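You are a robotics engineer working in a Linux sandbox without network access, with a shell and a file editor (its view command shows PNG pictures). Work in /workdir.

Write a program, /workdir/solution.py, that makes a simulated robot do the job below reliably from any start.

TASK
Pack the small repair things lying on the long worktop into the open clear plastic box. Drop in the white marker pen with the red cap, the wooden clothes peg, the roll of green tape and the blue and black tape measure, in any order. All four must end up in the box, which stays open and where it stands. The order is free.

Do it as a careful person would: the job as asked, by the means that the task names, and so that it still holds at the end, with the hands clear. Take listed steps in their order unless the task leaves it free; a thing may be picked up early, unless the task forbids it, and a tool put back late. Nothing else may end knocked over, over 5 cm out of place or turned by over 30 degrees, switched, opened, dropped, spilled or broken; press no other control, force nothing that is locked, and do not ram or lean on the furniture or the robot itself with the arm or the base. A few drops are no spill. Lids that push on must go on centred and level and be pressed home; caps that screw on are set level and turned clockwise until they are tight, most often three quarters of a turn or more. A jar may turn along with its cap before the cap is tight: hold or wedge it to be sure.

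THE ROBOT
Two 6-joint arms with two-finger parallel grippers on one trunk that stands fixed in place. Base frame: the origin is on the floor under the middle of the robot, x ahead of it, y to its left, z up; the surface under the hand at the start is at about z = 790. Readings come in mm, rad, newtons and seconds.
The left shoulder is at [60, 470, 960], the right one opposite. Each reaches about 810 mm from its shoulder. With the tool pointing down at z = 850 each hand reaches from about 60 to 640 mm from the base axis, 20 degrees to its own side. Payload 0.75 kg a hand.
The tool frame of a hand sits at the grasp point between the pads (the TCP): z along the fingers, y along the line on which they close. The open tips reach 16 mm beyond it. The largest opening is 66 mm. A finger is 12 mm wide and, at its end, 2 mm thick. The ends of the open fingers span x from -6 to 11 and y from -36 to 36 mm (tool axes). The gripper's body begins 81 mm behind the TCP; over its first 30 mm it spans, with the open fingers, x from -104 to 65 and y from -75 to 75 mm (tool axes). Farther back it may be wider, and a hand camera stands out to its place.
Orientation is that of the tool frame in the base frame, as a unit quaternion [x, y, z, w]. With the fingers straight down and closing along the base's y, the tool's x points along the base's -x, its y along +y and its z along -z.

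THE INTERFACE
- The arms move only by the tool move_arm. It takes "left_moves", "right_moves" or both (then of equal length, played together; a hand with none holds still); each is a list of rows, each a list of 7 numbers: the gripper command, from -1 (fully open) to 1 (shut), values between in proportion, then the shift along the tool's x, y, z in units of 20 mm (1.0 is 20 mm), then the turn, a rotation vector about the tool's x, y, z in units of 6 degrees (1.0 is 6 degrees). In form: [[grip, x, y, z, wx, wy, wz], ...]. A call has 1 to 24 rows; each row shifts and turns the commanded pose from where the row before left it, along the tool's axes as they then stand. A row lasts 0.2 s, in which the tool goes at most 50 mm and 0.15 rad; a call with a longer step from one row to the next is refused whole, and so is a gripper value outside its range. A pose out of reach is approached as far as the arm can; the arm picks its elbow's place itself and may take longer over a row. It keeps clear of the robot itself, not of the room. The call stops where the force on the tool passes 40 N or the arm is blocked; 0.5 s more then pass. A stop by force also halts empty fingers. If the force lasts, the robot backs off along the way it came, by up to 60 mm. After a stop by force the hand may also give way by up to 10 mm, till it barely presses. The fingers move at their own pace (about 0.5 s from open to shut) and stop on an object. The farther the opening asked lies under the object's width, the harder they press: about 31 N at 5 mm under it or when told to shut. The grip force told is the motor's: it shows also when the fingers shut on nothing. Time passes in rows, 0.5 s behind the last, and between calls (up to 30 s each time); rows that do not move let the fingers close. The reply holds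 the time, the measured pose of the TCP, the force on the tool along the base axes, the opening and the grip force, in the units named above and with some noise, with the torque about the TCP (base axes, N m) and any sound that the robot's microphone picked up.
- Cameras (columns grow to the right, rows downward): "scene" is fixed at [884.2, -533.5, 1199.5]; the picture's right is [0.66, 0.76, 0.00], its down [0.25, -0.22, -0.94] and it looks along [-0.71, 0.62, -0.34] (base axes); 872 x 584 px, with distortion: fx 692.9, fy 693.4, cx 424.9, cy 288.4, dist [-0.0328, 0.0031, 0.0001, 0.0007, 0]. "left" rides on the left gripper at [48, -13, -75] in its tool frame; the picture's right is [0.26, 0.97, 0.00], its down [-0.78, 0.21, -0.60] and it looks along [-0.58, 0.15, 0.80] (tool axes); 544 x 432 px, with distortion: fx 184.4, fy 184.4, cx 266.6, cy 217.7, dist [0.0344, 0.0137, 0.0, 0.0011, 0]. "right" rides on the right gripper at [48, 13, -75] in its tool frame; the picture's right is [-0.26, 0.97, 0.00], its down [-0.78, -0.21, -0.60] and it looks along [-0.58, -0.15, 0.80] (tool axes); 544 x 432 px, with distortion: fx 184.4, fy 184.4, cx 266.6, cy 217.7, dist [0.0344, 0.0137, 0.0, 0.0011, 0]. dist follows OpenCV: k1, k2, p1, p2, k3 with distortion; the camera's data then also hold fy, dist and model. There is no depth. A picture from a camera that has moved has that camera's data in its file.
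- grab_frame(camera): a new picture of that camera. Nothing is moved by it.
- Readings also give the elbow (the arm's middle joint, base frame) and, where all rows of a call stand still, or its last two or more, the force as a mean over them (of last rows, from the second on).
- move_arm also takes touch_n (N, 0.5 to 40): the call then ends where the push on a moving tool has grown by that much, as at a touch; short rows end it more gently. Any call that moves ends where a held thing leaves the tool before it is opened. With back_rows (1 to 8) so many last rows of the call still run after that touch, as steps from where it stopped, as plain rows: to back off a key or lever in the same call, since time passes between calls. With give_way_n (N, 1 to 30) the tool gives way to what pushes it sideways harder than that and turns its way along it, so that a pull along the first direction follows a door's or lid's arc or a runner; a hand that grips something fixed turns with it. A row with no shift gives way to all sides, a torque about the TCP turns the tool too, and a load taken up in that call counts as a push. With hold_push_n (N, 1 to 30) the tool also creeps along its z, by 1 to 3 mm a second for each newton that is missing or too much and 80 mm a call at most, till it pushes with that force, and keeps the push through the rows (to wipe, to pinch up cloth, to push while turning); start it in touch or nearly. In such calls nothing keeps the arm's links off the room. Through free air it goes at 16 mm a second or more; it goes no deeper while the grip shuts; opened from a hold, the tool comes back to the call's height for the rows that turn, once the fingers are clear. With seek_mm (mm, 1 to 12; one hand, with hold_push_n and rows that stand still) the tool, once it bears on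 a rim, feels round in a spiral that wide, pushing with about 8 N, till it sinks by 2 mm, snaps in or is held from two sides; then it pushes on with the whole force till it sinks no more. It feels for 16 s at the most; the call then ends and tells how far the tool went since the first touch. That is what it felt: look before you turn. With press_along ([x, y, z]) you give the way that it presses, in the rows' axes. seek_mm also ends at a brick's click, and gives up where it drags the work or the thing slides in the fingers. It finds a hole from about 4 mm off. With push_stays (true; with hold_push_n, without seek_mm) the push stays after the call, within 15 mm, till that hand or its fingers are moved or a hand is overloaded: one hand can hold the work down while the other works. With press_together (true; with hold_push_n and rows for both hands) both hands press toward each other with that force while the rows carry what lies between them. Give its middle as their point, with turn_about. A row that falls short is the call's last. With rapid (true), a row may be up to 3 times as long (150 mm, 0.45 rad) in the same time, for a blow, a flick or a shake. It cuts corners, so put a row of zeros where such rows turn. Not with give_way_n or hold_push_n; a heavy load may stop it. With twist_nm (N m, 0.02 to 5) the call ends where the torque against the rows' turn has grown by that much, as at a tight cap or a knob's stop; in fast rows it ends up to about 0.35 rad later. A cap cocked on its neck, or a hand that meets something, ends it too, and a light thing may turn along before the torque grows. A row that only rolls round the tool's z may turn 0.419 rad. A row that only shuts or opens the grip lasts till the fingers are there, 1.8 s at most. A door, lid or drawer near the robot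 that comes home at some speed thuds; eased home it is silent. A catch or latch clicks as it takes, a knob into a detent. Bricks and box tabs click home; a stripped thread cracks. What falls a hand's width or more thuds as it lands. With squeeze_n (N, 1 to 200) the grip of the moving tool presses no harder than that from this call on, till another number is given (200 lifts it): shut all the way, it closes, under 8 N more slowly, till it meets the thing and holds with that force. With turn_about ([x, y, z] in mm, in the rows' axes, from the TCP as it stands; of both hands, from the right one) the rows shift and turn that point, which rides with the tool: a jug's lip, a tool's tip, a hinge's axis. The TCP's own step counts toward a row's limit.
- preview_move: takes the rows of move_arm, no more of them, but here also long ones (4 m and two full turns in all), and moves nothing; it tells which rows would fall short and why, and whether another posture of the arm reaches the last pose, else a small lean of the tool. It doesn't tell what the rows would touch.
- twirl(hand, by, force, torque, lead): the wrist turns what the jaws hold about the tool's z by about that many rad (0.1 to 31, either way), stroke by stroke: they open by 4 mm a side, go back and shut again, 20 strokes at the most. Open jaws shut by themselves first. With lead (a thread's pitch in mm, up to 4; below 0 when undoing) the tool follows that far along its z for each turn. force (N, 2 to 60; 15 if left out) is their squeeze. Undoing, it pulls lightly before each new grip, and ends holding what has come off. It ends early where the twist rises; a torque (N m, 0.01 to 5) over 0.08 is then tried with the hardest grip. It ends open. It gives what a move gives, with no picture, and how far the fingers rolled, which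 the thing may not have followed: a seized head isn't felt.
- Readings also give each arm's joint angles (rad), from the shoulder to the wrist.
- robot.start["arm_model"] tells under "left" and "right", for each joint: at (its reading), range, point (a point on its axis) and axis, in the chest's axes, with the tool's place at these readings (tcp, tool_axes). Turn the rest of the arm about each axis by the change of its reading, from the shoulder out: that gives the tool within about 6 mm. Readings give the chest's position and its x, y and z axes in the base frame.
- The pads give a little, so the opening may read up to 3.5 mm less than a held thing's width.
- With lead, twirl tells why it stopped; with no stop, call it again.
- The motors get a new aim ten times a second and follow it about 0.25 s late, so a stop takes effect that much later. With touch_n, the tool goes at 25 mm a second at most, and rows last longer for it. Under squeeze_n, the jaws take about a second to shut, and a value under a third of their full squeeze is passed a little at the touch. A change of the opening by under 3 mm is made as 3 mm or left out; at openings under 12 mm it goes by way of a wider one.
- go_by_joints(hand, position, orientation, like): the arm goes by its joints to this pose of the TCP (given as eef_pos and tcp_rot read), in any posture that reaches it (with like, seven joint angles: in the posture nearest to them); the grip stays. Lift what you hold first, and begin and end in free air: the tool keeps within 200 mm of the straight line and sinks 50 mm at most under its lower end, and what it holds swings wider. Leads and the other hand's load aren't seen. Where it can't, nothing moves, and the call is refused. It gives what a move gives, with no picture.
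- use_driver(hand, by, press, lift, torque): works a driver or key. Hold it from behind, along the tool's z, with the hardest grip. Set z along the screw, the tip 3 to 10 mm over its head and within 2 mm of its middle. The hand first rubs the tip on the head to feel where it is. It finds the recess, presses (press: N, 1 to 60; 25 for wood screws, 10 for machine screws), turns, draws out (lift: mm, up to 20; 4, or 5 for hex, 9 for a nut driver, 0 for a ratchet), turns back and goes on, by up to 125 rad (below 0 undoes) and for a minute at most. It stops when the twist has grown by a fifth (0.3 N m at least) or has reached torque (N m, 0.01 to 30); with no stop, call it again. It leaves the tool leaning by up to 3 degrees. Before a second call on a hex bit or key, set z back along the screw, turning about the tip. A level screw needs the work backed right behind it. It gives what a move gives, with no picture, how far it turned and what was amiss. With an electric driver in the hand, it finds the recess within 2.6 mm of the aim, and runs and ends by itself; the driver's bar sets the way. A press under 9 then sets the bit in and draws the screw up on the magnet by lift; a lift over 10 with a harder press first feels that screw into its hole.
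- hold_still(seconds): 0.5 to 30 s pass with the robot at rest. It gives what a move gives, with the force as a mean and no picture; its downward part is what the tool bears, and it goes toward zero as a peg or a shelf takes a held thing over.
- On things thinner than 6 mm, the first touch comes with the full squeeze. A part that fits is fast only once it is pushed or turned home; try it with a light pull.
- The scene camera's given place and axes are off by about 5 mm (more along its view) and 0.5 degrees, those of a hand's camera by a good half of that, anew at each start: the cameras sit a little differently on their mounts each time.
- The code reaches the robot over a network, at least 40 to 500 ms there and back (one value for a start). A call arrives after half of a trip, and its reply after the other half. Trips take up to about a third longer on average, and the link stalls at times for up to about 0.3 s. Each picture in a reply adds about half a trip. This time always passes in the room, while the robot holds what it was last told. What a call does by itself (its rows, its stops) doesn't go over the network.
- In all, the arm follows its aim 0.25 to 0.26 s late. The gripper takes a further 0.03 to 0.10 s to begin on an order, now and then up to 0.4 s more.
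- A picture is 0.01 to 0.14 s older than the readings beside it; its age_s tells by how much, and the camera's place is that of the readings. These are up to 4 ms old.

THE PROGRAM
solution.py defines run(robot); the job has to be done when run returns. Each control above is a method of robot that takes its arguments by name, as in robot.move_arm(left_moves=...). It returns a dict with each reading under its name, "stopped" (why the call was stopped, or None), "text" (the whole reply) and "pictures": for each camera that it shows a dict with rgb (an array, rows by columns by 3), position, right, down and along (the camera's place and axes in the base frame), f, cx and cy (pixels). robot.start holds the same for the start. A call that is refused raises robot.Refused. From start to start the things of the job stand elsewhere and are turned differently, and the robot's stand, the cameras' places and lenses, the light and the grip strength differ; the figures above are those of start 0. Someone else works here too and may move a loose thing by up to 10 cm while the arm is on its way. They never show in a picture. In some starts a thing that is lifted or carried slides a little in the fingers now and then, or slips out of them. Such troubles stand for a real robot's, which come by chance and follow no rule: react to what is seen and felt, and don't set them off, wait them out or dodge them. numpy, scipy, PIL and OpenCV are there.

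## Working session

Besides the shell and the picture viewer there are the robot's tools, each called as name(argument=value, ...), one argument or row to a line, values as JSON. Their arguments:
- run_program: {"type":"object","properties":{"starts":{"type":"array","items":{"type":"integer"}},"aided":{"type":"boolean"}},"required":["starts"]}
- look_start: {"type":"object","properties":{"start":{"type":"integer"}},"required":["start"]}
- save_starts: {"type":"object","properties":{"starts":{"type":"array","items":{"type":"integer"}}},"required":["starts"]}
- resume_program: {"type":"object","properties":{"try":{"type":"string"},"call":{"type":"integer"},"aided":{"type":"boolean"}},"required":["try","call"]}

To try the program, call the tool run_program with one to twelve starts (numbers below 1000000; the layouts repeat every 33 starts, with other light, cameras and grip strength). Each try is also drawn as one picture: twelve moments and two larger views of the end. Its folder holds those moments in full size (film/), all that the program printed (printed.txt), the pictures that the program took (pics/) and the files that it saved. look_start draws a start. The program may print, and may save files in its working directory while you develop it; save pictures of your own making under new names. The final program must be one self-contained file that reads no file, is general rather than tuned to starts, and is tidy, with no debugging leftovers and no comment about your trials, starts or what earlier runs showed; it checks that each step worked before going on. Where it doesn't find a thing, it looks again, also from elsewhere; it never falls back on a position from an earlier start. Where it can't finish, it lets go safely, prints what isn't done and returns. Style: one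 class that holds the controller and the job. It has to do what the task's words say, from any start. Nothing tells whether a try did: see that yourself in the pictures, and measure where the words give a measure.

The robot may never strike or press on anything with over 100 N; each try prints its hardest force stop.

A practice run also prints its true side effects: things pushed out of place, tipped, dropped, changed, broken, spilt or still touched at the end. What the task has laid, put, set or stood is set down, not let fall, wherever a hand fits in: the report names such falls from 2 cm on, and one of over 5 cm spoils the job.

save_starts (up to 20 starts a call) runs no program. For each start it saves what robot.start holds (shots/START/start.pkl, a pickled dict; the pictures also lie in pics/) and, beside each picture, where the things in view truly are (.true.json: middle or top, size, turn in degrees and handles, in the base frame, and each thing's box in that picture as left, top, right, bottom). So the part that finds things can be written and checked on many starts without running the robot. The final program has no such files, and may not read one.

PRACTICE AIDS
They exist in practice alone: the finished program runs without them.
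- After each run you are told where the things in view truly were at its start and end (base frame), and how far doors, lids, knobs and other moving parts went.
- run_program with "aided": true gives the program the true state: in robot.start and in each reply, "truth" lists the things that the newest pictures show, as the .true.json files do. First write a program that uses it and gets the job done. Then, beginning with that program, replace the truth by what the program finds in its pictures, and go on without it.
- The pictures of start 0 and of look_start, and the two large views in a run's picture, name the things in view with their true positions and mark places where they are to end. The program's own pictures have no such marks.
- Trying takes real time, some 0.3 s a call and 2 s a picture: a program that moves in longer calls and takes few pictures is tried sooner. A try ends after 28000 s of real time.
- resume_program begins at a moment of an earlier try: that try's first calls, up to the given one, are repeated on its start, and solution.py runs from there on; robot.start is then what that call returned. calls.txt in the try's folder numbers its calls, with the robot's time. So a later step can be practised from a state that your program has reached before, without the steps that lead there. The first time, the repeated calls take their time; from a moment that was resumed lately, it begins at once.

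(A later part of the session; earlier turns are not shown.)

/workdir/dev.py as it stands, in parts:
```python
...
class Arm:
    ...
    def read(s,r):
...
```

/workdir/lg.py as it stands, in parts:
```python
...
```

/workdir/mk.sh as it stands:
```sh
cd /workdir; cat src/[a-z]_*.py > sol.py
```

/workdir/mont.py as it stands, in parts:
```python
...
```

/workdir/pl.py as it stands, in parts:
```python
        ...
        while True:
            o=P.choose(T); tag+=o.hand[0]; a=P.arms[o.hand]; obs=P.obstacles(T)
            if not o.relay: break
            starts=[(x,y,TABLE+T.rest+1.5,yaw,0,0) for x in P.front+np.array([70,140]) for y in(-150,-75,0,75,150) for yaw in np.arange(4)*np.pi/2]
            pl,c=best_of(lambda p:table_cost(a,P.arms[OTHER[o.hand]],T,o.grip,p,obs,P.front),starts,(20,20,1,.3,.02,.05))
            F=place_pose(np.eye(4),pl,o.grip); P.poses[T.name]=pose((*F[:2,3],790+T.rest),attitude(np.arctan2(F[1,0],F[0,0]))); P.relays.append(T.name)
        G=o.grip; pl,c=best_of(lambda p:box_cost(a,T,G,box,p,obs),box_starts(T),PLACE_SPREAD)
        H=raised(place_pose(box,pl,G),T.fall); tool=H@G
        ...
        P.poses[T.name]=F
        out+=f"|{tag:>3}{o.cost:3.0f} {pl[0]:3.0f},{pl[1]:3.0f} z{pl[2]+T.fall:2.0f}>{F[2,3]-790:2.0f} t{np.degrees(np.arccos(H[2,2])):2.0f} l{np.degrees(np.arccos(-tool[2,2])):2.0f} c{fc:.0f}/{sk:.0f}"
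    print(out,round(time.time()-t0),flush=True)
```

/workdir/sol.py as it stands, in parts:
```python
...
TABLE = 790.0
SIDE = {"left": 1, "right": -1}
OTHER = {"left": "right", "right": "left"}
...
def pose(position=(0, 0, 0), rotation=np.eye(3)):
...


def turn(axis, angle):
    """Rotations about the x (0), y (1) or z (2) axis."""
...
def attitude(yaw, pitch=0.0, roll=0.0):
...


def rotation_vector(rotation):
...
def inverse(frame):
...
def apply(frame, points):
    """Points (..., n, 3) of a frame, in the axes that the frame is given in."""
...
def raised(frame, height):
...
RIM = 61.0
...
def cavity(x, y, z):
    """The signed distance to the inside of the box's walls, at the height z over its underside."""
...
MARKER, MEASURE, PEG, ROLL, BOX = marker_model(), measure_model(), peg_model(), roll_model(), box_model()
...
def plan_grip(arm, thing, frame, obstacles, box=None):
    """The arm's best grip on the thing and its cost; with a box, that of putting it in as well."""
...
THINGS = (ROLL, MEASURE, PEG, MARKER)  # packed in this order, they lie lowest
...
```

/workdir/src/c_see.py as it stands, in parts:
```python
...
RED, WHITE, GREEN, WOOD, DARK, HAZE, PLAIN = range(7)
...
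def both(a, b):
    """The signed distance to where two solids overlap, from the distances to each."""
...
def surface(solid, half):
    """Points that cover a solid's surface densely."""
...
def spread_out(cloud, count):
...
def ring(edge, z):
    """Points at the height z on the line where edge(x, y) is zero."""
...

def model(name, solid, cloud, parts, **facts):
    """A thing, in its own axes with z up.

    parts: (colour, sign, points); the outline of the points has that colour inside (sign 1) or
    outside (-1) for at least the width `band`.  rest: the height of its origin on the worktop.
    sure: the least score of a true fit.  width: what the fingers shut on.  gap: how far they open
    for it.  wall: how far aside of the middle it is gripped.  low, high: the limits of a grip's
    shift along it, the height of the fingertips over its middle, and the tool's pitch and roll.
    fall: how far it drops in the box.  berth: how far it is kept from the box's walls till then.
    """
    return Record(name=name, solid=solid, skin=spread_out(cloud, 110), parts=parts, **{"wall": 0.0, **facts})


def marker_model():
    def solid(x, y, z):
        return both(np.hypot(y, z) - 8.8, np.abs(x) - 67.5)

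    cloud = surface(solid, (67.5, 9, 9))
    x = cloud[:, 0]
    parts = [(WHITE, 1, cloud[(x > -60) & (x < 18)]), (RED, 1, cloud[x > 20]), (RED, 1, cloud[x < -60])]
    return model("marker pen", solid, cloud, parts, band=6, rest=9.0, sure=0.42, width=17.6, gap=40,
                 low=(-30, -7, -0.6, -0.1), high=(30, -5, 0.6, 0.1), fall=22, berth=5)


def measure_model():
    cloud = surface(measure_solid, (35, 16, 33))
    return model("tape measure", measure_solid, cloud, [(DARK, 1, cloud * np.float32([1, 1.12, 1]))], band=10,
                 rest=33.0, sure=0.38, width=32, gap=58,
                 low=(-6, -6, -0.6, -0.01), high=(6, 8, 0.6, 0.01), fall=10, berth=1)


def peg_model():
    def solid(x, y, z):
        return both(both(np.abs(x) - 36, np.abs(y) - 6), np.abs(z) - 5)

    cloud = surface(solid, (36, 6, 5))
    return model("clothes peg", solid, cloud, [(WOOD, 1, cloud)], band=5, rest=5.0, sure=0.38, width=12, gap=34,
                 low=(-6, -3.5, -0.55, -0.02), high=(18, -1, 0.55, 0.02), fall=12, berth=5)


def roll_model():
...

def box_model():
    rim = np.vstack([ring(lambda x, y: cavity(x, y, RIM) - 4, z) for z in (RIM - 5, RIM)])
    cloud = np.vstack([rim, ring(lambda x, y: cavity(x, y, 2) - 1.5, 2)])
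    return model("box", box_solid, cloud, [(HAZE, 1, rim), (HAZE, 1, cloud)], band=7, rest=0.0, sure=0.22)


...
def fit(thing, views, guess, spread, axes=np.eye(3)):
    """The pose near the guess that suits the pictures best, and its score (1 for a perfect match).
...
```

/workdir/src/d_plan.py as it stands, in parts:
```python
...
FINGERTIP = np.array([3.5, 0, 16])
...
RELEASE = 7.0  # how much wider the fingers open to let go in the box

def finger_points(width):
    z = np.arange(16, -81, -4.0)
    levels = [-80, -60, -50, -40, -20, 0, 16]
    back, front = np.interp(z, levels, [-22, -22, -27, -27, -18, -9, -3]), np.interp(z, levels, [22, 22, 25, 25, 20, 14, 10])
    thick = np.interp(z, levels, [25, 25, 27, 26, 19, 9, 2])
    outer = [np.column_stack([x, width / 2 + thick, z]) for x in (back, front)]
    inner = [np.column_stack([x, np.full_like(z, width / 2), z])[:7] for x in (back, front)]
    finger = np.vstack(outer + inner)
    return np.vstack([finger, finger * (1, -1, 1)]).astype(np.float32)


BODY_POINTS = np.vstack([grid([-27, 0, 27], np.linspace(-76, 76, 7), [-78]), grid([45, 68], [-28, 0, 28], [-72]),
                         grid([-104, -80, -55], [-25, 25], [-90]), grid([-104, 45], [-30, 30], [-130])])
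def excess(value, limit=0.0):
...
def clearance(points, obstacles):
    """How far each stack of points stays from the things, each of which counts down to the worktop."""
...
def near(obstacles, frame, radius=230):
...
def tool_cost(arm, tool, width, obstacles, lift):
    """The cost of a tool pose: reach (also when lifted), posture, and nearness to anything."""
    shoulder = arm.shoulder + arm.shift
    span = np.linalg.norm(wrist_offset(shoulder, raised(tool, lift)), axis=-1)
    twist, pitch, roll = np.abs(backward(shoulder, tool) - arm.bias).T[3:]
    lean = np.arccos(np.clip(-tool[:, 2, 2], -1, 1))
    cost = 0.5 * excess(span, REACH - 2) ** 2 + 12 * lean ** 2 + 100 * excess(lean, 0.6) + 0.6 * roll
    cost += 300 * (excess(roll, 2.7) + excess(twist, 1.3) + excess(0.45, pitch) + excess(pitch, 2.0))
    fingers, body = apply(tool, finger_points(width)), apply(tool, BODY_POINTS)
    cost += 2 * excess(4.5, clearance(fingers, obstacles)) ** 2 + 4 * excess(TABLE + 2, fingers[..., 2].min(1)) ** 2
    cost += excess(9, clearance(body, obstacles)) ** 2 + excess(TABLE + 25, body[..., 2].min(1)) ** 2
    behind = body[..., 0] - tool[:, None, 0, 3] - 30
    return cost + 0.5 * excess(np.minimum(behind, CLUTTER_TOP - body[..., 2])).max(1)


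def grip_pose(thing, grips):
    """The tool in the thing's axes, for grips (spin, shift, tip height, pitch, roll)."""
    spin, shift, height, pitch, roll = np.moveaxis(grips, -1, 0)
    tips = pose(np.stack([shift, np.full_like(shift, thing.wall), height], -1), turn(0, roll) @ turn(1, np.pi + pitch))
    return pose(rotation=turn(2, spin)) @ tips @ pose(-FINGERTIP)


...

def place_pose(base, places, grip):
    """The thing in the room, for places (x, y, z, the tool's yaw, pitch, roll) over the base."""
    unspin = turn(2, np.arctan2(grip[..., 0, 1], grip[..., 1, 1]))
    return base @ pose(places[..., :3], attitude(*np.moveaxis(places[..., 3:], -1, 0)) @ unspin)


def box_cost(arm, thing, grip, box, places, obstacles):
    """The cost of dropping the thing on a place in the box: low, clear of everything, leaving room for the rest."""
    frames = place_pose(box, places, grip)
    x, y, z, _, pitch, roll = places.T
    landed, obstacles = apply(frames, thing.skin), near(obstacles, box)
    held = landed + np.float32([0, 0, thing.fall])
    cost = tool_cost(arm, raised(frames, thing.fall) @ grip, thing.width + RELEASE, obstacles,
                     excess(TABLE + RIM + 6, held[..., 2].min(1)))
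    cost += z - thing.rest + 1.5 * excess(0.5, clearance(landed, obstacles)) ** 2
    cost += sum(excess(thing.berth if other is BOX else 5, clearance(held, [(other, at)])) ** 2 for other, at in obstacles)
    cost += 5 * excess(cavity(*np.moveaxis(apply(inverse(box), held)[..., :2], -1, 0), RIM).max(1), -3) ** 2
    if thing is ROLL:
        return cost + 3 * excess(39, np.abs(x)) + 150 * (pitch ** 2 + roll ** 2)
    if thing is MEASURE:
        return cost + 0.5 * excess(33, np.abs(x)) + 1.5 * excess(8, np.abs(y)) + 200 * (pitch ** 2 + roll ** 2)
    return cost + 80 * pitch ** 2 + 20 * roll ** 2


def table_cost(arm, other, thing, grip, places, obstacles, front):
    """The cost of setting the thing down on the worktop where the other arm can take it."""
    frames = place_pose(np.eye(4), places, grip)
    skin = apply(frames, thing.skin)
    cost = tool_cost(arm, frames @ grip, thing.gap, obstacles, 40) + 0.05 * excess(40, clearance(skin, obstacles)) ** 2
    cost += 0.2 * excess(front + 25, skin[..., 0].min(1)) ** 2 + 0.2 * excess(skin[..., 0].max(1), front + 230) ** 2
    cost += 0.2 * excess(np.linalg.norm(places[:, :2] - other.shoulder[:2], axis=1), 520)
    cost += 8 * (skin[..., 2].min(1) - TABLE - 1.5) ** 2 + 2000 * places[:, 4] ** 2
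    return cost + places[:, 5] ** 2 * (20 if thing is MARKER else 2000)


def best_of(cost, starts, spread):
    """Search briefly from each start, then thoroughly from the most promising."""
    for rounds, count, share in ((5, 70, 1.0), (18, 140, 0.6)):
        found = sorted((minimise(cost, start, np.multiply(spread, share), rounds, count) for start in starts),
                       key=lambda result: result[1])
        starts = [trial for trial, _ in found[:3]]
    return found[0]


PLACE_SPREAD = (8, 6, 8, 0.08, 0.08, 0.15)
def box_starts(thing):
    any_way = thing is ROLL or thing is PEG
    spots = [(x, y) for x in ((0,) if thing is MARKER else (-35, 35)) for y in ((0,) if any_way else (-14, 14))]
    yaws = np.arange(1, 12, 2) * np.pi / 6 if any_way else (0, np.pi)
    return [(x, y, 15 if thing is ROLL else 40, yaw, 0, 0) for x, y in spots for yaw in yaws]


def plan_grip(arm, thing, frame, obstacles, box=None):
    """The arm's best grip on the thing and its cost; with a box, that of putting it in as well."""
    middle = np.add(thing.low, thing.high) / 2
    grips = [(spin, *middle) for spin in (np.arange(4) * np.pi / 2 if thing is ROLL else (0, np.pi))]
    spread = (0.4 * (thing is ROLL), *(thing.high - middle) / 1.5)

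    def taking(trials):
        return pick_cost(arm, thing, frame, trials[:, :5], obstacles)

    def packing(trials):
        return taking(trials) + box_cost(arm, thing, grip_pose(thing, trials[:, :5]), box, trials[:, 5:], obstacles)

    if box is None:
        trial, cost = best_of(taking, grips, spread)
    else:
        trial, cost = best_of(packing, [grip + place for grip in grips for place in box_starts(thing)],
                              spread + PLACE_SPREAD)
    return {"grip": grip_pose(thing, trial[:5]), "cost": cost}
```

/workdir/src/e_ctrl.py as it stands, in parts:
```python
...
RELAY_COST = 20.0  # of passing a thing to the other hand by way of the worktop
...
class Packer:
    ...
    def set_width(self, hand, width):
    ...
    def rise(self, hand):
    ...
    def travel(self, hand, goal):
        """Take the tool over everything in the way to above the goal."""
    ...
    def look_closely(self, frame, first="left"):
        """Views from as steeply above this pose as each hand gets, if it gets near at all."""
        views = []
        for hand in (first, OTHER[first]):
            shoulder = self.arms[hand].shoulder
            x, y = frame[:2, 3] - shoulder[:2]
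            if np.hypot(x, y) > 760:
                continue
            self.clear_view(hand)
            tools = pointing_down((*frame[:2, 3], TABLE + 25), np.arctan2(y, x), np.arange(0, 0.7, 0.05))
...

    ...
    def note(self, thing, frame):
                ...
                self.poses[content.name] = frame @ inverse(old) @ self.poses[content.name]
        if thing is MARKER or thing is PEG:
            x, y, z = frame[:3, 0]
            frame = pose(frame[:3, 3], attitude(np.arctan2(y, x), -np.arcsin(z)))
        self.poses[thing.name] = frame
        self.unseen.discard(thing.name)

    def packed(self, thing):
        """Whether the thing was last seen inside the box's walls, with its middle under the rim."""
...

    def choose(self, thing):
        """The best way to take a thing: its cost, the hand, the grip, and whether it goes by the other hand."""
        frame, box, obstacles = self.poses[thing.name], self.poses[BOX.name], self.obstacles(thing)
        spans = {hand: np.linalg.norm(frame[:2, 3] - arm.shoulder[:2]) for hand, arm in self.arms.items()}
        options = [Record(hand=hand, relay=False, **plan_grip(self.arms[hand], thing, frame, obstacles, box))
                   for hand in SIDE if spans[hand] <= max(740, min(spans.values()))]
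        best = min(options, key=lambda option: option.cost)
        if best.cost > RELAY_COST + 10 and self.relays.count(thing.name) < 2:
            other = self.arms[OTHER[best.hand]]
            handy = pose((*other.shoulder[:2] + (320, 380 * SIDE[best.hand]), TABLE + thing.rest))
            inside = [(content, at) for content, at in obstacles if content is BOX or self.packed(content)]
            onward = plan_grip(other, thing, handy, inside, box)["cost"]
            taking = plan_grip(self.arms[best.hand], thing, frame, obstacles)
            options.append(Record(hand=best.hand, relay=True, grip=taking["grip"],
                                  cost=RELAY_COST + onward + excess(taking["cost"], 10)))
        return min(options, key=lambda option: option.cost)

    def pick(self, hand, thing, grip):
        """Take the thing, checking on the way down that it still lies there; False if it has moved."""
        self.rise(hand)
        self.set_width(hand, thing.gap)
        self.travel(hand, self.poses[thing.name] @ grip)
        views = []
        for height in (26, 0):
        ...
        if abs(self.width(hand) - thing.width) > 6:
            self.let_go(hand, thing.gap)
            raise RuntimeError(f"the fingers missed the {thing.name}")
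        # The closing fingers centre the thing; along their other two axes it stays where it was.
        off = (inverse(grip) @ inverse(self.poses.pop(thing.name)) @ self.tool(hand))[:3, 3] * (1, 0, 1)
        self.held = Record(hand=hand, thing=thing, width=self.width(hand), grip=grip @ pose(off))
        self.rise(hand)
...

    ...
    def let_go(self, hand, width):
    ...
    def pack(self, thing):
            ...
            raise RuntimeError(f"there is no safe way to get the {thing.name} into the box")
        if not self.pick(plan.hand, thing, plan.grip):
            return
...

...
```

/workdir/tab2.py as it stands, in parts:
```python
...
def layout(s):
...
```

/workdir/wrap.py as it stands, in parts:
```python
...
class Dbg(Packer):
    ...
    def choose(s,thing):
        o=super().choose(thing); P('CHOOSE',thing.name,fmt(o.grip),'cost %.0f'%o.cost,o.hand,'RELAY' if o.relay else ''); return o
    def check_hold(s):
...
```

```bash
cd /workdir; cat > pl2.py <<'EOF'
from lg import *
from tab2 import layout
N={'insulating tape':ROLL,'tape measure':MEASURE,'clothes peg':PEG,'marker pen':MARKER,'food box':BOX}
arms={h:Record(shoulder=np.array([60,470.*k,960]),shift=np.zeros(3),bias=np.zeros(6)) for h,k in SIDE.items()}
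for s in range(33):
    L=layout(s); W={T.name:pose((*L[n]['centre'][:2],790+T.rest),attitude(np.radians(L[n]['yaw']))) for n,T in N.items()}
    out=f"{s:2d} box {W['box'][:2,3]} y{L['food box']['yaw']:4.0f} "
    for T in THINGS:
        F=W[T.name]; d=cavity(*apply(inverse(W['box'])@F,T.skin)[:,:2].T,RIM).min()-4.5
        h=min(arms,key=lambda h:np.linalg.norm(F[:2,3]-arms[h].shoulder[:2]))
        c=plan_grip(arms[h],T,F,[(BOX,W['box'])])['cost']
        out+=f"| {h[0]} gap {d:3.0f} c{c:4.0f}"+(f" at {F[:2,3]} y{np.degrees(np.arctan2(F[1,0],F[0,0])):.0f}" if c>25 else '')
    print(out)
EOF
python pl2.py
```

```text
 0 box [499.  17.] y   5 | r gap 159 c   0| r gap  37 c   0| l gap  38 c   2| l gap 204 c   0
 1 box [481.  59.] y  93 | r gap 135 c   0| l gap 101 c   1| l gap 109 c   2| l gap 104 c   2
 2 box [451.  74.] y  94 | r gap 210 c   0| r gap 128 c   0| l gap  26 c  94 at [525. 118.] y-86| l gap  71 c   1
 3 box [493.  32.] y  14 | r gap  98 c   0| l gap  50 c   0| l gap 121 c   2| l gap 181 c   0
 4 box [495. -31.] y -28 | r gap 204 c   0| l gap  67 c   1| l gap 117 c   1| l gap 177 c   2
 5 box [475.  73.] y  88 | r gap 190 c   0| r gap  39 c   0| l gap  28 c   2| l gap  61 c   0
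 6 box [496. -63.] y 152 | r gap  68 c   0| r gap  61 c   0| l gap 233 c   0| l gap 170 c   1
 7 box [509.  15.] y-164 | r gap 142 c   0| l gap  59 c   0| l gap 107 c   3| l gap  79 c   0
 8 box [ 478. -102.] y 162 | r gap 127 c   0| l gap 144 c   0| l gap 250 c   2| l gap 142 c   0
 9 box [459. -16.] y-164 | r gap 158 c   0| r gap  41 c   0| l gap 169 c   2| l gap  86 c   1
10 box [436. -39.] y 107 | r gap  77 c   0| l gap  52 c   0| l gap  68 c 132 at [561.  64.] y27| l gap  78 c   1
11 box [513. -13.] y-146 | r gap  67 c   0| r gap  56 c   0| l gap  75 c   1| l gap 153 c   0
12 box [396. -49.] y  86 | r gap 211 c   0| r gap  22 c   3| l gap  56 c   1| l gap  46 c   2
13 box [443. -53.] y-114 | r gap  40 c   0| r gap  26 c   1| l gap 187 c   3| l gap 126 c   2
14 box [531.  23.] y 171 | r gap  81 c   0| l gap  46 c   0| l gap 251 c   2| l gap 285 c   0
15 box [466.  82.] y-106 | r gap 224 c   0| r gap  81 c   0| l gap 125 c   0| l gap 121 c   1
16 box [541. -46.] y-165 | r gap 147 c   0| l gap 102 c   1| l gap  69 c2808 at [622. 114.] y-120| l gap 163 c   1
17 box [468. -60.] y-109 | r gap 135 c   0| l gap 115 c   0| l gap 144 c   3| l gap 249 c   0
18 box [467. -13.] y  84 | r gap 161 c   0| l gap 148 c   1| l gap  68 c   2| l gap  82 c   1
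19 box [540. -98.] y -35 | r gap 157 c   0| l gap  76 c   0| l gap 122 c   9| l gap 247 c   0
20 box [384. -61.] y  92 | r gap  70 c   0| l gap  52 c   0| l gap 103 c   2| l gap 199 c   0
21 box [558.  30.] y  83 | r gap 205 c   0| r gap 102 c   1| l gap  63 c   0| l gap 137 c   1
22 box [472.  39.] y -78 | r gap 107 c   0| r gap  92 c   1| l gap 103 c   0| l gap  87 c   1
23 box [528.  72.] y-178 | r gap 154 c   0| r gap  86 c   0| l gap 117 c   2| l gap 103 c   0
24 box [438. -41.] y -87 | r gap  88 c   0| l gap  96 c   0| l gap 258 c   0| l gap 129 c   1
25 box [467.  67.] y -30 | r gap 179 c   0| l gap  52 c   1| l gap 179 c   2| l gap 125 c   2
26 box [533.  -8.] y  85 | r gap 149 c   0| l gap  34 c   0| l gap  65 c   0| l gap 220 c   1
27 box [490. -78.] y -98 | r gap 134 c   0| l gap 164 c   0| l gap 198 c   0| l gap 154 c   1
28 box [ 433. -102.] y 173 | r gap  59 c   0| l gap  98 c   0| l gap 183 c   3| l gap 275 c   1
29 box [446. -52.] y-107 | r gap  90 c   0| r gap  49 c   1| l gap 109 c   3| l gap 217 c   0
30 box [485. -14.] y -81 | r gap 177 c   0| r gap  33 c   0| l gap  54 c   1| l gap 139 c   2
31 box [554. -45.] y 160 | r gap 179 c   0| r gap 109 c   0| l gap 200 c   2| l gap 107 c   1
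32 box [467.  16.] y-111 | r gap 107 c   0| l gap 123 c   1| l gap  83 c   0| l gap 175 c   2
```

```bash
cd /workdir; cat > ed.py <<'EOF'
def sub(f,a,b):
    f=f if '/' in f or f=='wrap.py' or f[1]!='_' else 'src/'+f
    s=open(f).read(); assert s.count(a)==1,(f,a,s.count(a)); open(f,'w').write(s.replace(a,b))
def between(f,a,b,new):
    f='src/'+f; s=open(f).read(); i=s.index(a); j=s.index(b,i) if b else len(s); open(f,'w').write(s[:i]+new+s[j:])
EOF
python - <<'EOF'
from ed import *
between('c_see.py','def model(','def box_model','''def model(name, solid, cloud, parts, **facts):
    """A thing, in its own axes with z up.

    parts: (colour, sign, points); the outline of the points has that colour inside (sign 1) or
    outside (-1) for at least the width `band`.  rest: the height of its origin on the worktop.
    sure: the least score of a true fit.  width: what the fingers shut on.  wall: how far aside of
    the middle it is gripped.  grips: the ranges of shift, height, pitch, roll, skew and gap (see
    grip_pose).  fall: how far it drops in the box.  berth: how far it keeps from the walls till then.
    """
    return Record(name=name, solid=solid, skin=spread_out(cloud, 110), parts=parts, **{"wall": 0.0, **facts})


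def marker_model():
    def solid(x, y, z):
        return both(np.hypot(y, z) - 8.8, np.abs(x) - 67.5)

    cloud = surface(solid, (67.5, 9, 9))
    x = cloud[:, 0]
    parts = [(WHITE, 1, cloud[(x > -60) & (x < 18)]), (RED, 1, cloud[x > 20]), (RED, 1, cloud[x < -60])]
    return model("marker pen", solid, cloud, parts, band=6, rest=9.0, sure=0.42, width=17.6, fall=22, berth=5,
                 grips=[(-30, 30), (-7.3, -6), (-0.6, 0.6), (-0.12, 0.12), (-0.5, 0.5), (29, 51)])


def measure_model():
    cloud = surface(measure_solid, (35, 16, 33))
    parts = [(DARK, 1, cloud * np.float32([1, 1.12, 1]))]
    return model("tape measure", measure_solid, cloud, parts, band=10, rest=33.0, sure=0.38, width=32, fall=10, berth=1,
                 grips=[(-6, 6), (-9, 5), (-0.6, 0.6), (-0.1, 0.1), (-0.2, 0.2), (48, 66)])


def peg_model():
    def solid(x, y, z):
        return both(both(np.abs(x) - 36, np.abs(y) - 6), np.abs(z) - 5)

    cloud = surface(solid, (36, 6, 5))
    return model("clothes peg", solid, cloud, [(WOOD, 1, cloud)], band=5, rest=5.0, sure=0.38, width=12, fall=12, berth=5,
                 grips=[(-6, 18), (-3.6, -2.4), (-0.55, 0.55), (-0.16, 0.16), (-0.7, 0.7), (22, 46)])


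def roll_model():
    def solid(x, y, z):
        return both(np.abs(np.hypot(x, y) - 23.5) - 7.5, np.abs(z) - 9.5)

    cloud = surface(solid, (31, 31, 9.5))
    parts = [(GREEN, 1, cloud), (GREEN, -1, ring(lambda x, y: np.hypot(x, y) - 18.5, 9.5))]
    return model("roll of tape", solid, cloud, parts, band=8, rest=9.5, sure=0.5, width=16, fall=9, berth=1, wall=23.5,
                 grips=[(-3, 3), (-5.5, -2), (-0.5, 0.5), (-0.06, 0.06), (-0.01, 0.01), (30, 44)])


''')
between('d_plan.py','def finger_points','BODY_POINTS','''def finger_points(width):
    """Points on the edges of both fingers, for one opening or a stack of them."""
    z = np.arange(16, -81, -4.0)
    back, front, thick = (np.interp(z, [-80, -60, -50, -40, -20, 0, 16], sizes) for sizes in (
        [-22, -22, -27, -27, -18, -9, -3], [22, 22, 25, 25, 20, 14, 10], [25, 25, 27, 26, 19, 9, 2]))
    edges = [np.column_stack([x, y, z])[:count] for x in (back, front) for y, count in ((thick, None), (0 * z, 7))]
    finger = np.vstack(edges) + np.multiply.outer(width, [[0, 0.5, 0]])
    return np.concatenate([finger, finger * (1, -1, 1)], -2).astype(np.float32)


''')
sub('d_plan.py','excess(TABLE + 2, fingers[..., 2].min(1))','excess(TABLE + 1.5, fingers[..., 2].min(1))')
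between('d_plan.py','def grip_pose','def place_pose','''def grip_pose(thing, grips, shut=False):
    """The tool in the thing's axes, before or after the fingers have shut and turned it square to them.

    A grip is: the spin about the thing's z, the shift along it, the height of the lowest fingertip
    corner over its middle, the tool's pitch, roll and skew against it, and the gap of the fingers.
    """
    spin, shift, height, pitch, roll, skew, gap = np.moveaxis(grips, -1, 0)
    height = height + 6.5 * np.abs(np.sin(pitch)) + gap / 2 * np.abs(np.sin(roll))
    askew = np.eye(3) if shut else attitude(skew, 0.0, roll)
    tips = pose(np.stack([shift, np.full_like(shift, thing.wall), height], -1), askew @ turn(1, np.pi + pitch))
    return pose(rotation=turn(2, spin)) @ tips @ pose(-FINGERTIP)


def pick_cost(arm, thing, frame, grips, obstacles):
    low, high = np.transpose(thing.grips)
    off = (2 * grips[:, 1:] - low - high) / (high - low)
    tool, obstacles = frame @ grip_pose(thing, grips), near(obstacles, frame)
    squared = apply(tool @ inverse(grip_pose(thing, grips, True)), thing.skin[:30])
    return (tool_cost(arm, tool, grips[:, 6], obstacles + [(thing, frame)], 40)
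            + excess(4, clearance(squared, obstacles)) ** 2
            + (off ** 2) @ (3, 1, 2, 12, 12, 5) + 60 * (excess(np.abs(off), 1) ** 2).sum(1))


''')
sub('d_plan.py','''    if thing is ROLL:
        return cost + 3 * excess(39, np.abs(x)) + 150 * (pitch ** 2 + roll ** 2)
    if thing is MEASURE:
        return cost + 0.5 * excess(33, np.abs(x)) + 1.5 * excess(8, np.abs(y)) + 200 * (pitch ** 2 + roll ** 2)
    return cost + 80 * pitch ** 2 + 20 * roll ** 2
''','''    if thing is MARKER or thing is PEG:
        return cost + 80 * pitch ** 2 + 20 * roll ** 2
    cost += 0.3 * excess(z - thing.rest, 10) ** 2 + 180 * (pitch ** 2 + roll ** 2)
    if thing is ROLL:
        return cost + 3 * excess(39, np.abs(x))
    return cost + 0.5 * excess(33, np.abs(x)) + 1.5 * excess(8, np.abs(y))
''')
between('d_plan.py','def plan_grip',None,'''def plan_grip(arm, thing, frame, obstacles, box=None):
    """The arm's best grip on the thing and its cost; with a box, that of putting it in as well."""
    low, high = np.transpose(thing.grips)
    grips = [(spin, *(low + high) / 2) for spin in (np.arange(4) * np.pi / 2 if thing is ROLL else (0, np.pi))]
    spread = (0.4 * (thing is ROLL), *(high - low) / 3.5)

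    def taking(trials):
        return pick_cost(arm, thing, frame, trials[:, :7], obstacles)

    def packing(trials):
        hold = grip_pose(thing, trials[:, :7], True)
        return taking(trials) + box_cost(arm, thing, hold, box, trials[:, 7:], obstacles)

    if box is None:
        trial, cost = best_of(taking, grips, spread)
    else:
        trial, cost = best_of(packing, [grip + place for grip in grips for place in box_starts(thing)],
                              spread + PLACE_SPREAD)
    return Record(grip=grip_pose(thing, trial[:7]), hold=grip_pose(thing, trial[:7], True), gap=min(trial[6], 66),
                  cost=cost)

''')
sub('d_plan.py','((5, 70, 1.0), (18, 140, 0.6))','((6, 84, 1.0), (24, 175, 0.6))')
between('e_ctrl.py','    def choose(','        views = []\n        for height in (26','''    def choose(self, thing):
        """The best way to take a thing: the grip, the hand, and whether it goes on by the other hand."""
        frame, box, obstacles = self.poses[thing.name], self.poses[BOX.name], self.obstacles(thing)
        spans = {hand: np.linalg.norm(frame[:2, 3] - arm.shoulder[:2]) for hand, arm in self.arms.items()}
        plans = [Record(hand=hand, relay=False, **vars(plan_grip(self.arms[hand], thing, frame, obstacles, box)))
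                 for hand in SIDE if spans[hand] <= max(740, min(spans.values()))]
        best = min(plans, key=lambda plan: plan.cost)
        if best.cost > RELAY_COST + 10 and self.relays.count(thing.name) < 2:
            other = self.arms[OTHER[best.hand]]
            handy = pose((*other.shoulder[:2] + (320, 380 * SIDE[best.hand]), TABLE + thing.rest))
            inside = [(content, at) for content, at in obstacles if content is BOX or self.packed(content)]
            relay = Record(hand=best.hand, relay=True, **vars(plan_grip(self.arms[best.hand], thing, frame, obstacles)))
            relay.cost += RELAY_COST + plan_grip(other, thing, handy, inside, box).cost
            plans.append(relay)
        return min(plans, key=lambda plan: plan.cost)

    def pick(self, thing, plan):
        """Take the thing, checking on the way down that it still lies there; False if it has moved."""
        hand, grip = plan.hand, plan.grip
        self.rise(hand)
        self.set_width(hand, plan.gap)
        self.travel(hand, self.poses[thing.name] @ grip)
''')
sub('e_ctrl.py','''            self.let_go(hand, thing.gap)
            raise''','''            self.let_go(hand, plan.gap)
            raise''')
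sub('e_ctrl.py','grip=grip @ pose(off))','grip=plan.hold @ pose(off))')
sub('e_ctrl.py','self.let_go(hand, thing.gap)','self.let_go(hand, thing.width + 2 * RELEASE)')
sub('e_ctrl.py','self.pick(plan.hand, thing, plan.grip)','self.pick(thing, plan)')
sub('d_plan.py','tool_cost(arm, frames @ grip, thing.gap, obstacles, 40) + 0.05','tool_cost(arm, frames @ grip, thing.width + 2 * RELEASE, obstacles, 40)\n    cost += 0.05')
sub('wrap.py',"o.hand,'RELAY'","'gap %.0f'%o.gap,o.hand,'RELAY'")
sub('pl.py',"tag+=o.hand[0];","tag+=o.hand[0]+('%.0f'%o.cost if o.relay else '');")
sub('pl.py',"T,o.grip,p,obs","T,o.hold,p,obs")
sub('pl.py',"F=place_pose(np.eye(4),pl,o.grip)","F=place_pose(np.eye(4),pl,o.hold)")
sub('pl.py',"G=o.grip;","G=o.hold;")
sub('pl.py',"{tag:>3}","{tag:>4} s{np.degrees(np.linalg.norm(rotation_vector(o.grip[:3,:3]@G[:3,:3].T))):2.0f}")
EOF
sh mk.sh; (OMP_NUM_THREADS=1 python pl.py "range(0,16)" > /tmp/p1.txt 2>&1 &) ; OMP_NUM_THREADS=1 python pl.py "range(16,33)" > /tmp/p2.txt 2>&1; sleep 15; cat /tmp/p1.txt /tmp/p2.txt
```

```text
 0 |   r s 1 24 -40, -1 z26>14 t11 l18 c4/1|   r s 1 18  29,  8 z45>37 t 1 l34 c6/2|   l s11 27 -32,  2 z40>29 t 0 l12 c10/5|   l s 1 38  -4,-22 z65>44 t14 l18 c4/5 15
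 1 |   l s 2 19 -39, -2 z21>14 t 0 l23 c4/1|   l s 0  4  34, -8 z45>37 t 0 l 2 c4/2|   l s 3 27 -15, 10 z40>29 t 2 l 7 c4/5|   l s 1 38  -2, 20 z65>44 t 1 l 1 c4/5 19
 2 |   r s 1 27 -40, -1 z27>14 t13 l24 c4/1|   l s 0  4  34, -8 z45>37 t 0 l 1 c4/3|   l s11 42 -17,  9 z41>30 t 4 l 2 c10/5|   l s 1 35   0, 20 z64>43 t 1 l 6 c4/5 22
 3 |   l s 2 26 -39, -2 z21>14 t 2 l25 c4/1|   l s 0 11  33, -8 z45>37 t 1 l26 c6/1|   l s 6 26 -37, -2 z40>29 t 0 l11 c11/5|   l s 1 37  -3, 21 z64>43 t 3 l 5 c4/4 17
 4 |   r s 0  7  39, -2 z21>14 t 1 l14 c5/1|   l s 0  8 -33,  8 z45>37 t 1 l17 c4/2|   l s 9 41  36, -3 z43>32 t14 l35 c4/5|   l s 3 44   4,-19 z59>38 t15 l31 c4/5 17
 5 |r24l s 0  4 -39,  1 z21>14 t 0 l 4 c16/1|   l s 1  4  33, -8 z45>37 t 0 l 4 c4/2|   l s 5 25 -21,  8 z40>29 t 0 l 5 c7/6|   l s 1 35  -4, 16 z65>44 t 0 l 5 c5/5 25
 6 |   r s 1  4 -39,  1 z21>14 t 0 l 9 c10/1|   r s 0  5  33,  8 z46>37 t 1 l 7 c4/2|l46r s 2 27 -36,  7 z41>30 t 6 l10 c5/5|   r s10 43  -5,-19 z51>30 t27 l25 c6/5 21
 7 |   r s 1 27  39, -1 z27>14 t13 l20 c4/2|   l s 2 22 -32, -8 z51>37 t 1 l27 c4/1|   l s15 31  38, -2 z40>29 t 3 l15 c8/5|   l s 5 40   6, 14 z66>45 t16 l19 c10/5 19
 8 |   r s 0  3 -39,  1 z21>14 t 0 l 2 c15/1|   r s 6 15  33,  8 z45>37 t 0 l22 c6/2|   l s 3 61  56, -0 z79>68 t22 l25 c13/9|   l s 5 86   4,-21 z90>82 t21 l28 c15/8 14
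 9 |   r s 0  7  39,  2 z22>14 t 3 l 4 c9/1|   r s 1  8 -33,  8 z45>37 t 1 l20 c4/2|   l s 2 28  32, -5 z41>30 t10 l11 c5/7|   l s 1 38   3,-18 z65>44 t10 l10 c5/5 14
10 |   r s 0  3 -39, -0 z21>14 t 0 l 1 c14/1|   l s 0  4  33,  8 z45>37 t 0 l10 c4/2|   l s17 36 -36, -1 z40>29 t 0 l29 c5/5|   l s 3 38  -4,-19 z57>36 t13 l22 c4/4 20
11 |   r s 1 22  39, -2 z26>14 t12 l14 c4/1|   r s 1 13 -32, -8 z45>37 t 0 l29 c4/2|   l s 1 34  33,  9 z42>31 t20 l26 c4/5|   l s 1 47   5, 19 z68>47 t26 l29 c10/5 16
12 |   r s 0  4 -39, -1 z21>14 t 0 l 0 c12/1|   r s 1  5  34, -9 z45>37 t 0 l 8 c5/2|   l s 1 27 -24,  5 z40>29 t 1 l18 c5/6|   l s 8 38   1, 20 z65>44 t 5 l10 c4/5 18
13 |   r s 0  3  39,  1 z21>14 t 0 l 2 c9/1|   r s 0  5 -33,  8 z45>37 t 0 l10 c5/1|   l s20 37  23, -2 z42>31 t 5 l25 c4/5|   l s 4 41   2,-18 z66>43 t12 l16 c4/5 15
14 |r35l s 0 16  39,  2 z24>14 t 8 l18 c4/1|   l s 1 19 -29,  8 z48>37 t 6 l30 c9/2|   l s 4 28  36,  4 z40>29 t 0 l15 c11/5|   l s 0 39   3,-22 z65>44 t 6 l13 c4/5 22
15 |r23l s 0  3  39, -1 z21>14 t 0 l 1 c10/1|r24l s 0  4 -33,  8 z45>37 t 0 l 3 c4/3|   l s 2 24  29, -2 z40>29 t 0 l 5 c12/7|   l s 1 37   4,-18 z65>44 t 1 l 1 c5/5 30
16 |   r s 0 19  39, -1 z25>14 t10 l14 c4/1|   r s 0 13 -32,  8 z46>37 t 1 l30 c4/2|   l s41 64  38,  0 z42>31 t 4 l34 c4/6|   l s 1 48   4,-19 z64>42 t26 l29 c4/5 15
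17 |   r s 0  3  39, -1 z21>14 t 0 l 1 c15/1|   r s 0  5 -33, -8 z45>37 t 1 l12 c4/2|   l s 9 43  34, -0 z43>32 t 7 l33 c4/6|   l s 2 45   1, 22 z62>41 t28 l33 c4/5 15
18 |   r s 0  6 -39,  2 z22>14 t 2 l 8 c8/1|   l s 0  7  33,  8 z45>37 t 1 l13 c4/2|   l s 4 34 -23, -6 z42>31 t21 l22 c4/5|   l s 2 44  -0,-22 z66>45 t20 l22 c4/5 18
19 |   r s 0  5  39, -2 z21>14 t 1 l11 c10/1|   l s 2 29 -37,  8 z48>37 t 7 l38 c4/1|l49r s 2 28  35, -6 z41>30 t11 l11 c5/5|l57r s 1 36   3,-20 z64>43 t 6 l 6 c4/5 26
20 |   r s 0  3 -39,  0 z21>14 t 0 l 1 c15/1|   r s 0  4  34, -8 z45>37 t 0 l 1 c4/2|   l s 3 33 -36,  2 z42>31 t21 l21 c5/5|   l s 2 36  -5, 19 z59>38 t12 l18 c4/4 18
21 |r46l s 1 32  39, -1 z28>14 t10 l21 c4/2|   r s 0 17 -33, -8 z47>37 t 5 l34 c7/1|   l s 2 28  39, -0 z40>29 t 0 l21 c5/5|   l s 3 42   5, 17 z63>42 t20 l19 c4/5 24
22 |   r s 0 15  39,  1 z24>14 t 6 l20 c4/1|   l s 0  3 -33, -8 z45>37 t 0 l 3 c4/2|   l s 1 27  37, -5 z40>29 t 0 l15 c5/5|   l s 1 32   3, 19 z53>32 t16 l20 c4/4 20
23 |r25l s 0  6  39, -1 z21>14 t 2 l 9 c6/1|   l s 0 11 -32, -8 z46>37 t 2 l22 c4/2|   l s 2 25  33, -1 z40>29 t 0 l 7 c12/7|   l s 2 36   5, 14 z65>44 t 7 l12 c7/5 25
24 |   r s 0  3  39,  1 z21>14 t 0 l 1 c13/1|   r s 0  4 -33, -8 z45>37 t 0 l10 c4/2|   l s 3 32  36, -4 z41>30 t 3 l26 c4/5|   l s 2 37   4, 20 z57>36 t17 l25 c4/4 15
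25 |   r s 1 28  39,  2 z28>14 t 7 l30 c4/2|   l s 0  3 -34,  8 z45>37 t 0 l 2 c4/2|   l s 3 28  19, -7 z41>29 t 6 l 6 c5/5|   l s 1 37   1,-21 z65>44 t 6 l 6 c4/5 14
26 |   r s 1 20 -39, -1 z25>14 t 9 l22 c4/1|   l s 0 14  32, -8 z46>37 t 1 l30 c6/1|   l s 1 39 -23, -3 z44>31 t 9 l34 c4/5|   l s 0 42  -4, 16 z64>43 t11 l25 c4/5 15
27 |   r s 0  3  39,  1 z21>14 t 0 l 3 c15/1|   r s 0  5 -33, -8 z45>37 t 1 l12 c4/2|l44r s 1 25  28,  0 z40>29 t 0 l 5 c7/7|l65r s 1 38   4, 19 z65>44 t 5 l 5 c6/5 24
28 |   r s 0  3 -39, -0 z20>14 t 0 l 1 c15/1|   r s 2  9  33, -8 z45>37 t 0 l19 c5/2|   l s19 52 -29, -0 z50>30 t 9 l31 c4/3|   l s 1 53   1, 19 z71>43 t28 l35 c4/5 14
29 |   r s 0  3  39,  1 z21>14 t 0 l 1 c11/1|   r s 0  5 -33, -8 z45>37 t 0 l 9 c4/2|   r s 8 27  29,  8 z40>29 t 0 l17 c9/7|   l s 3 42   1, 21 z64>43 t21 l27 c4/5 15
30 |   r s 0  7  39, -1 z22>14 t 2 l12 c5/1|   l s 0  6 -33, -8 z45>37 t 1 l15 c4/2|   l s 6 34  35, -4 z41>30 t 4 l29 c4/5|   l s 4 37   4, 19 z54>33 t20 l27 c4/4 19
31 |   r s 2 24 -39, -0 z25>14 t 9 l25 c4/2|   r s 0 14  36, -8 z47>37 t 5 l27 c5/1|l55r s10 36 -21,  0 z42>31 t 7 l26 c4/10|l59r s10 42  -2, 17 z65>44 t11 l18 c4/5 30
32 |   r s 0 12  39,  0 z25>14 t 8 l14 c6/1|   l s 0  6 -33, -8 z46>37 t 2 l11 c4/2|   l s 2 26  34, -4 z40>29 t 1 l15 c6/5|   l s 2 35   3, 20 z57>36 t21 l19 c5/5 14
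```

```bash
cd /workdir; python - <<'EOF'
from ed import *
between('d_plan.py','def box_cost','def table_cost','''def box_cost(arm, thing, grip, box, places, obstacles):
    """The cost of dropping the thing on a place in the box: low, clear of everything, leaving room for the rest."""
    frames = place_pose(box, places, grip)
    x, y, z, yaw, pitch, roll = places.T
    landed, obstacles = apply(frames, thing.skin), near(obstacles, box)
    held = landed + np.float32([0, 0, thing.fall])
    cost = tool_cost(arm, raised(frames, thing.fall) @ grip, thing.width + RELEASE, obstacles,
                     excess(TABLE + RIM + 6, held[..., 2].min(1)))
    above = z - thing.lies
    cost += 0.3 * above + 0.7 * excess(above) + 0.3 * excess(above, 8) ** 2
    cost += 1.5 * excess(0.5, clearance(landed, obstacles)) ** 2
    for other, frame in obstacles:
        cost += excess(thing.berth if other is BOX else 5, clearance(held, [(other, frame)])) ** 2
    cost += 5 * excess(cavity(*np.moveaxis(apply(inverse(box), held)[..., :2], -1, 0), RIM).max(1), -3) ** 2
    if thing is ROLL:
        return cost + 180 * (pitch ** 2 + roll ** 2) + 3 * excess(39, np.abs(x))
    if thing is MEASURE:
        return cost + 180 * (pitch ** 2 + roll ** 2) + 0.5 * excess(33, np.abs(x)) + 1.5 * excess(8, np.abs(y))
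    if thing is MARKER:
        # Dropped aslant, it tips over about its low end and so needs more room at the high one.
        return cost + 130 * pitch ** 2 + 15 * roll ** 2 + 0.15 * (x - np.cos(yaw) * pitch * (7 + 25 * np.abs(pitch))) ** 2
    return cost + 60 * pitch ** 2 + 20 * roll ** 2


''')
sub('d_plan.py','(x, y, 15 if thing is ROLL else 40, yaw, 0, 0)','(x, y, thing.lies + 3, yaw, 0, 0)')
sub('c_see.py','fall=22, berth=5,\n                 grips','\n                 lies=44, fall=22, berth=5,\n                 grips')
sub('c_see.py','fall=10, berth=1,\n','\n                 lies=36, fall=10, berth=1,\n')
sub('c_see.py','fall=12, berth=5,\n','\n                 lies=29, fall=12, berth=5,\n')
sub('c_see.py','fall=9, berth=1, wall=23.5,\n','wall=23.5,\n                 lies=12, fall=9, berth=1,\n')
sub('c_see.py','''grip_pose).  fall: how far it drops in the box.  berth: how far it keeps from the walls till then.''','''grip_pose).  lies: how high it is to lie in the box.  fall: how far it is dropped there.
    berth: how far it keeps from the box's walls till then.''')
EOF
sed -i 's/ *$//' src/c_see.py
sh mk.sh; (OMP_NUM_THREADS=1 python pl.py "range(0,16)" > /tmp/p1.txt 2>&1 &) ; OMP_NUM_THREADS=1 python pl.py "range(16,33)" > /tmp/p2.txt 2>&1; sleep 15; cat /tmp/p1.txt /tmp/p2.txt | awk -F'|' '{print $1 "|" $4 "|" $5}'
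```

```text
 0 |   l s 9  3 -36,  1 z40>29 t 0 l13 c11/5|   l s 0  4  -1,-22 z66>45 t18 l20 c4/5 14
 1 |   l s14  4 -26,  2 z40>29 t 0 l11 c10/7|   l s 1  3  -0, 20 z66>45 t 1 l 2 c4/6 18
 2 |   l s 6 23 -35,  4 z40>29 t 0 l12 c8/7|   l s 1  1  -0, 19 z65>44 t 2 l 6 c4/5 18
 3 |   l s 7  2 -35,  1 z40>29 t 0 l 9 c13/6|   l s 1  2  -1, 22 z66>45 t 3 l 7 c4/5 15
 4 |   l s 4 13  29,  4 z43>32 t 9 l33 c4/5|   l s 3  9  -0, 19 z65>43 t 6 l24 c4/5 13
 5 |   l s 5  2 -37,  6 z41>30 t 3 l 8 c7/5|   l s 1  1   0,-21 z64>40 t 7 l 8 c4/5 23
 6 |l23r s 2  2 -34,  4 z41>30 t 4 l10 c7/5|   l s 1 10   0,-20 z66>42 t 4 l30 c4/5 19
 7 |   l s 4  5  36, -6 z41>30 t12 l12 c4/5|   l s 1  9   0,-25 z72>48 t10 l11 c4/5 14
 8 |   l s 6 51 -13, -9 z52>29 t11 l41 c4/5|   l s 8 16  -0,-20 z69>42 t21 l32 c4/5 12
 9 |   l s 7  3  38, -2 z41>30 t 3 l12 c8/5|   l s 2  3   0,-20 z66>45 t10 l10 c4/5 12
10 |   l s19 10 -27,  4 z41>30 t 0 l26 c5/5|   l s 2  7  -0, 20 z66>45 t 8 l15 c4/5 16
11 |   l s 0 10  37, -0 z43>32 t15 l25 c4/5|   l s 3  5   0,-18 z66>45 t19 l19 c4/5 12
12 |   l s 0  3 -22,  7 z41>30 t 1 l18 c5/5|   l s 7  4   0, 20 z65>44 t 2 l10 c4/5 16
13 |   l s18 13  34, -1 z42>31 t 4 l26 c4/6|   l s 4  9  -0, 21 z65>44 t23 l27 c6/5 10
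14 |   l s 4  4  35, -4 z41>30 t 1 l14 c9/5|   l s 2  6   1, 17 z66>45 t10 l19 c9/5 18
15 |   l s 2  1  33,  1 z40>29 t 0 l 5 c10/7|   l s 1  2   0,-20 z66>45 t 1 l 1 c4/6 24
16 |   l s39 37  38,  1 z41>30 t 2 l34 c4/5|   l s 1 12   1,-17 z67>44 t27 l31 c4/5 14
17 |   l s 8 17  32, -0 z42>31 t 4 l33 c4/6|   l s 0 11  -0, 22 z66>45 t30 l33 c4/5 10
18 |   l s 3  9 -22, -7 z42>31 t21 l22 c4/5|   l s 2  9  -0,-22 z66>45 t21 l23 c4/5 14
19 |l25r s 2  4  33, -6 z41>30 t11 l11 c5/5|l23r s 1  3   0,-20 z65>44 t 4 l 4 c4/5 25
20 |   l s 2  8 -17,  8 z41>29 t 8 l18 c4/5|   l s 2  2   0, 20 z65>42 t 5 l12 c4/5 14
21 |   l s 0  5  38,  1 z41>30 t 2 l20 c5/5|   l s 3  7   0, 19 z66>45 t20 l21 c4/5 20
22 |   l s 0  3  35, -2 z41>30 t 2 l15 c8/5|   l s 0  2  -0, 20 z64>42 t 7 l11 c4/5 18
23 |   l s 2  1  37, -2 z41>30 t 0 l 6 c13/6|   l s 4  2   1,-21 z66>45 t 4 l 9 c4/5 23
24 |   l s 3  8  37, -4 z42>31 t 4 l26 c5/5|   l s 2  6   0, 22 z65>42 t17 l22 c4/5 11
25 |   l s 3  4  17,-10 z41>30 t 6 l 7 c5/5|   l s 1  3  -0,-21 z66>45 t 2 l 3 c4/5 12
26 |   l s 1 14 -25, -4 z44>31 t 8 l34 c4/5|   l s 1  7  -1, 18 z66>42 t14 l24 c4/5 11
27 |l21r s 1  1  29, -1 z40>29 t 0 l 5 c9/7|l31r s 1  3   0, 20 z66>45 t 5 l 6 c5/5 22
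28 |   l s17 25 -30, -5 z48>30 t 3 l35 c4/5|   l s 3 17   0, 18 z69>45 t30 l35 c4/5 10
29 |   r s 8  4  36,  5 z41>30 t 0 l17 c10/5|   l s 2  5   1,-19 z66>44 t16 l18 c4/4 12
30 |   l s 4  9  35, -4 z42>31 t 6 l28 c5/5|   l s 3 11   0, 19 z65>43 t20 l25 c4/5 13
31 |l29r s 2 12 -30, -4 z42>31 t26 l26 c4/5|   r s27 46  -1, 22 z67>46 t 5 l31 c4/6 18
32 |   l s 2  2  16, -7 z41>30 t 5 l12 c5/5|   l s 1  3   0,-20 z65>44 t 6 l 6 c4/5 11
```

```bash
cd /workdir; python - <<'EOF'
from ed import *
sub('d_plan.py','''        # Dropped aslant, it tips over about its low end and so needs more room at the high one.
        return cost + 130 * pitch ** 2 + 15 * roll ** 2 + 0.15 * (x - np.cos(yaw) * pitch * (7 + 25 * np.abs(pitch))) ** 2
''','''        return cost + 130 * pitch ** 2 + 15 * roll ** 2 + 0.15 * x ** 2
''')
sub('d_plan.py','x, y, z, yaw, pitch, roll = places.T','x, y, z, _, pitch, roll = places.T')
sub('e_ctrl.py','(320, 380 * SIDE[best.hand])','(320, 130 * SIDE[best.hand])')
EOF
sh mk.sh; cat > tr.sh <<'EOF'
for r in "$@"; do for d in runs/$r; do echo "== $d"; grep "TRUTHJUMP\|^CHOOSE\|^PRINT\|^SET\|^SEARCH\|^TOUR\|lower\|IN (\|STOP\|!!\|FAILED\|True\|Error\|^cpu" $d/trace.txt | cut -c1-150; done; done
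EOF
```

```text
(no output)
```

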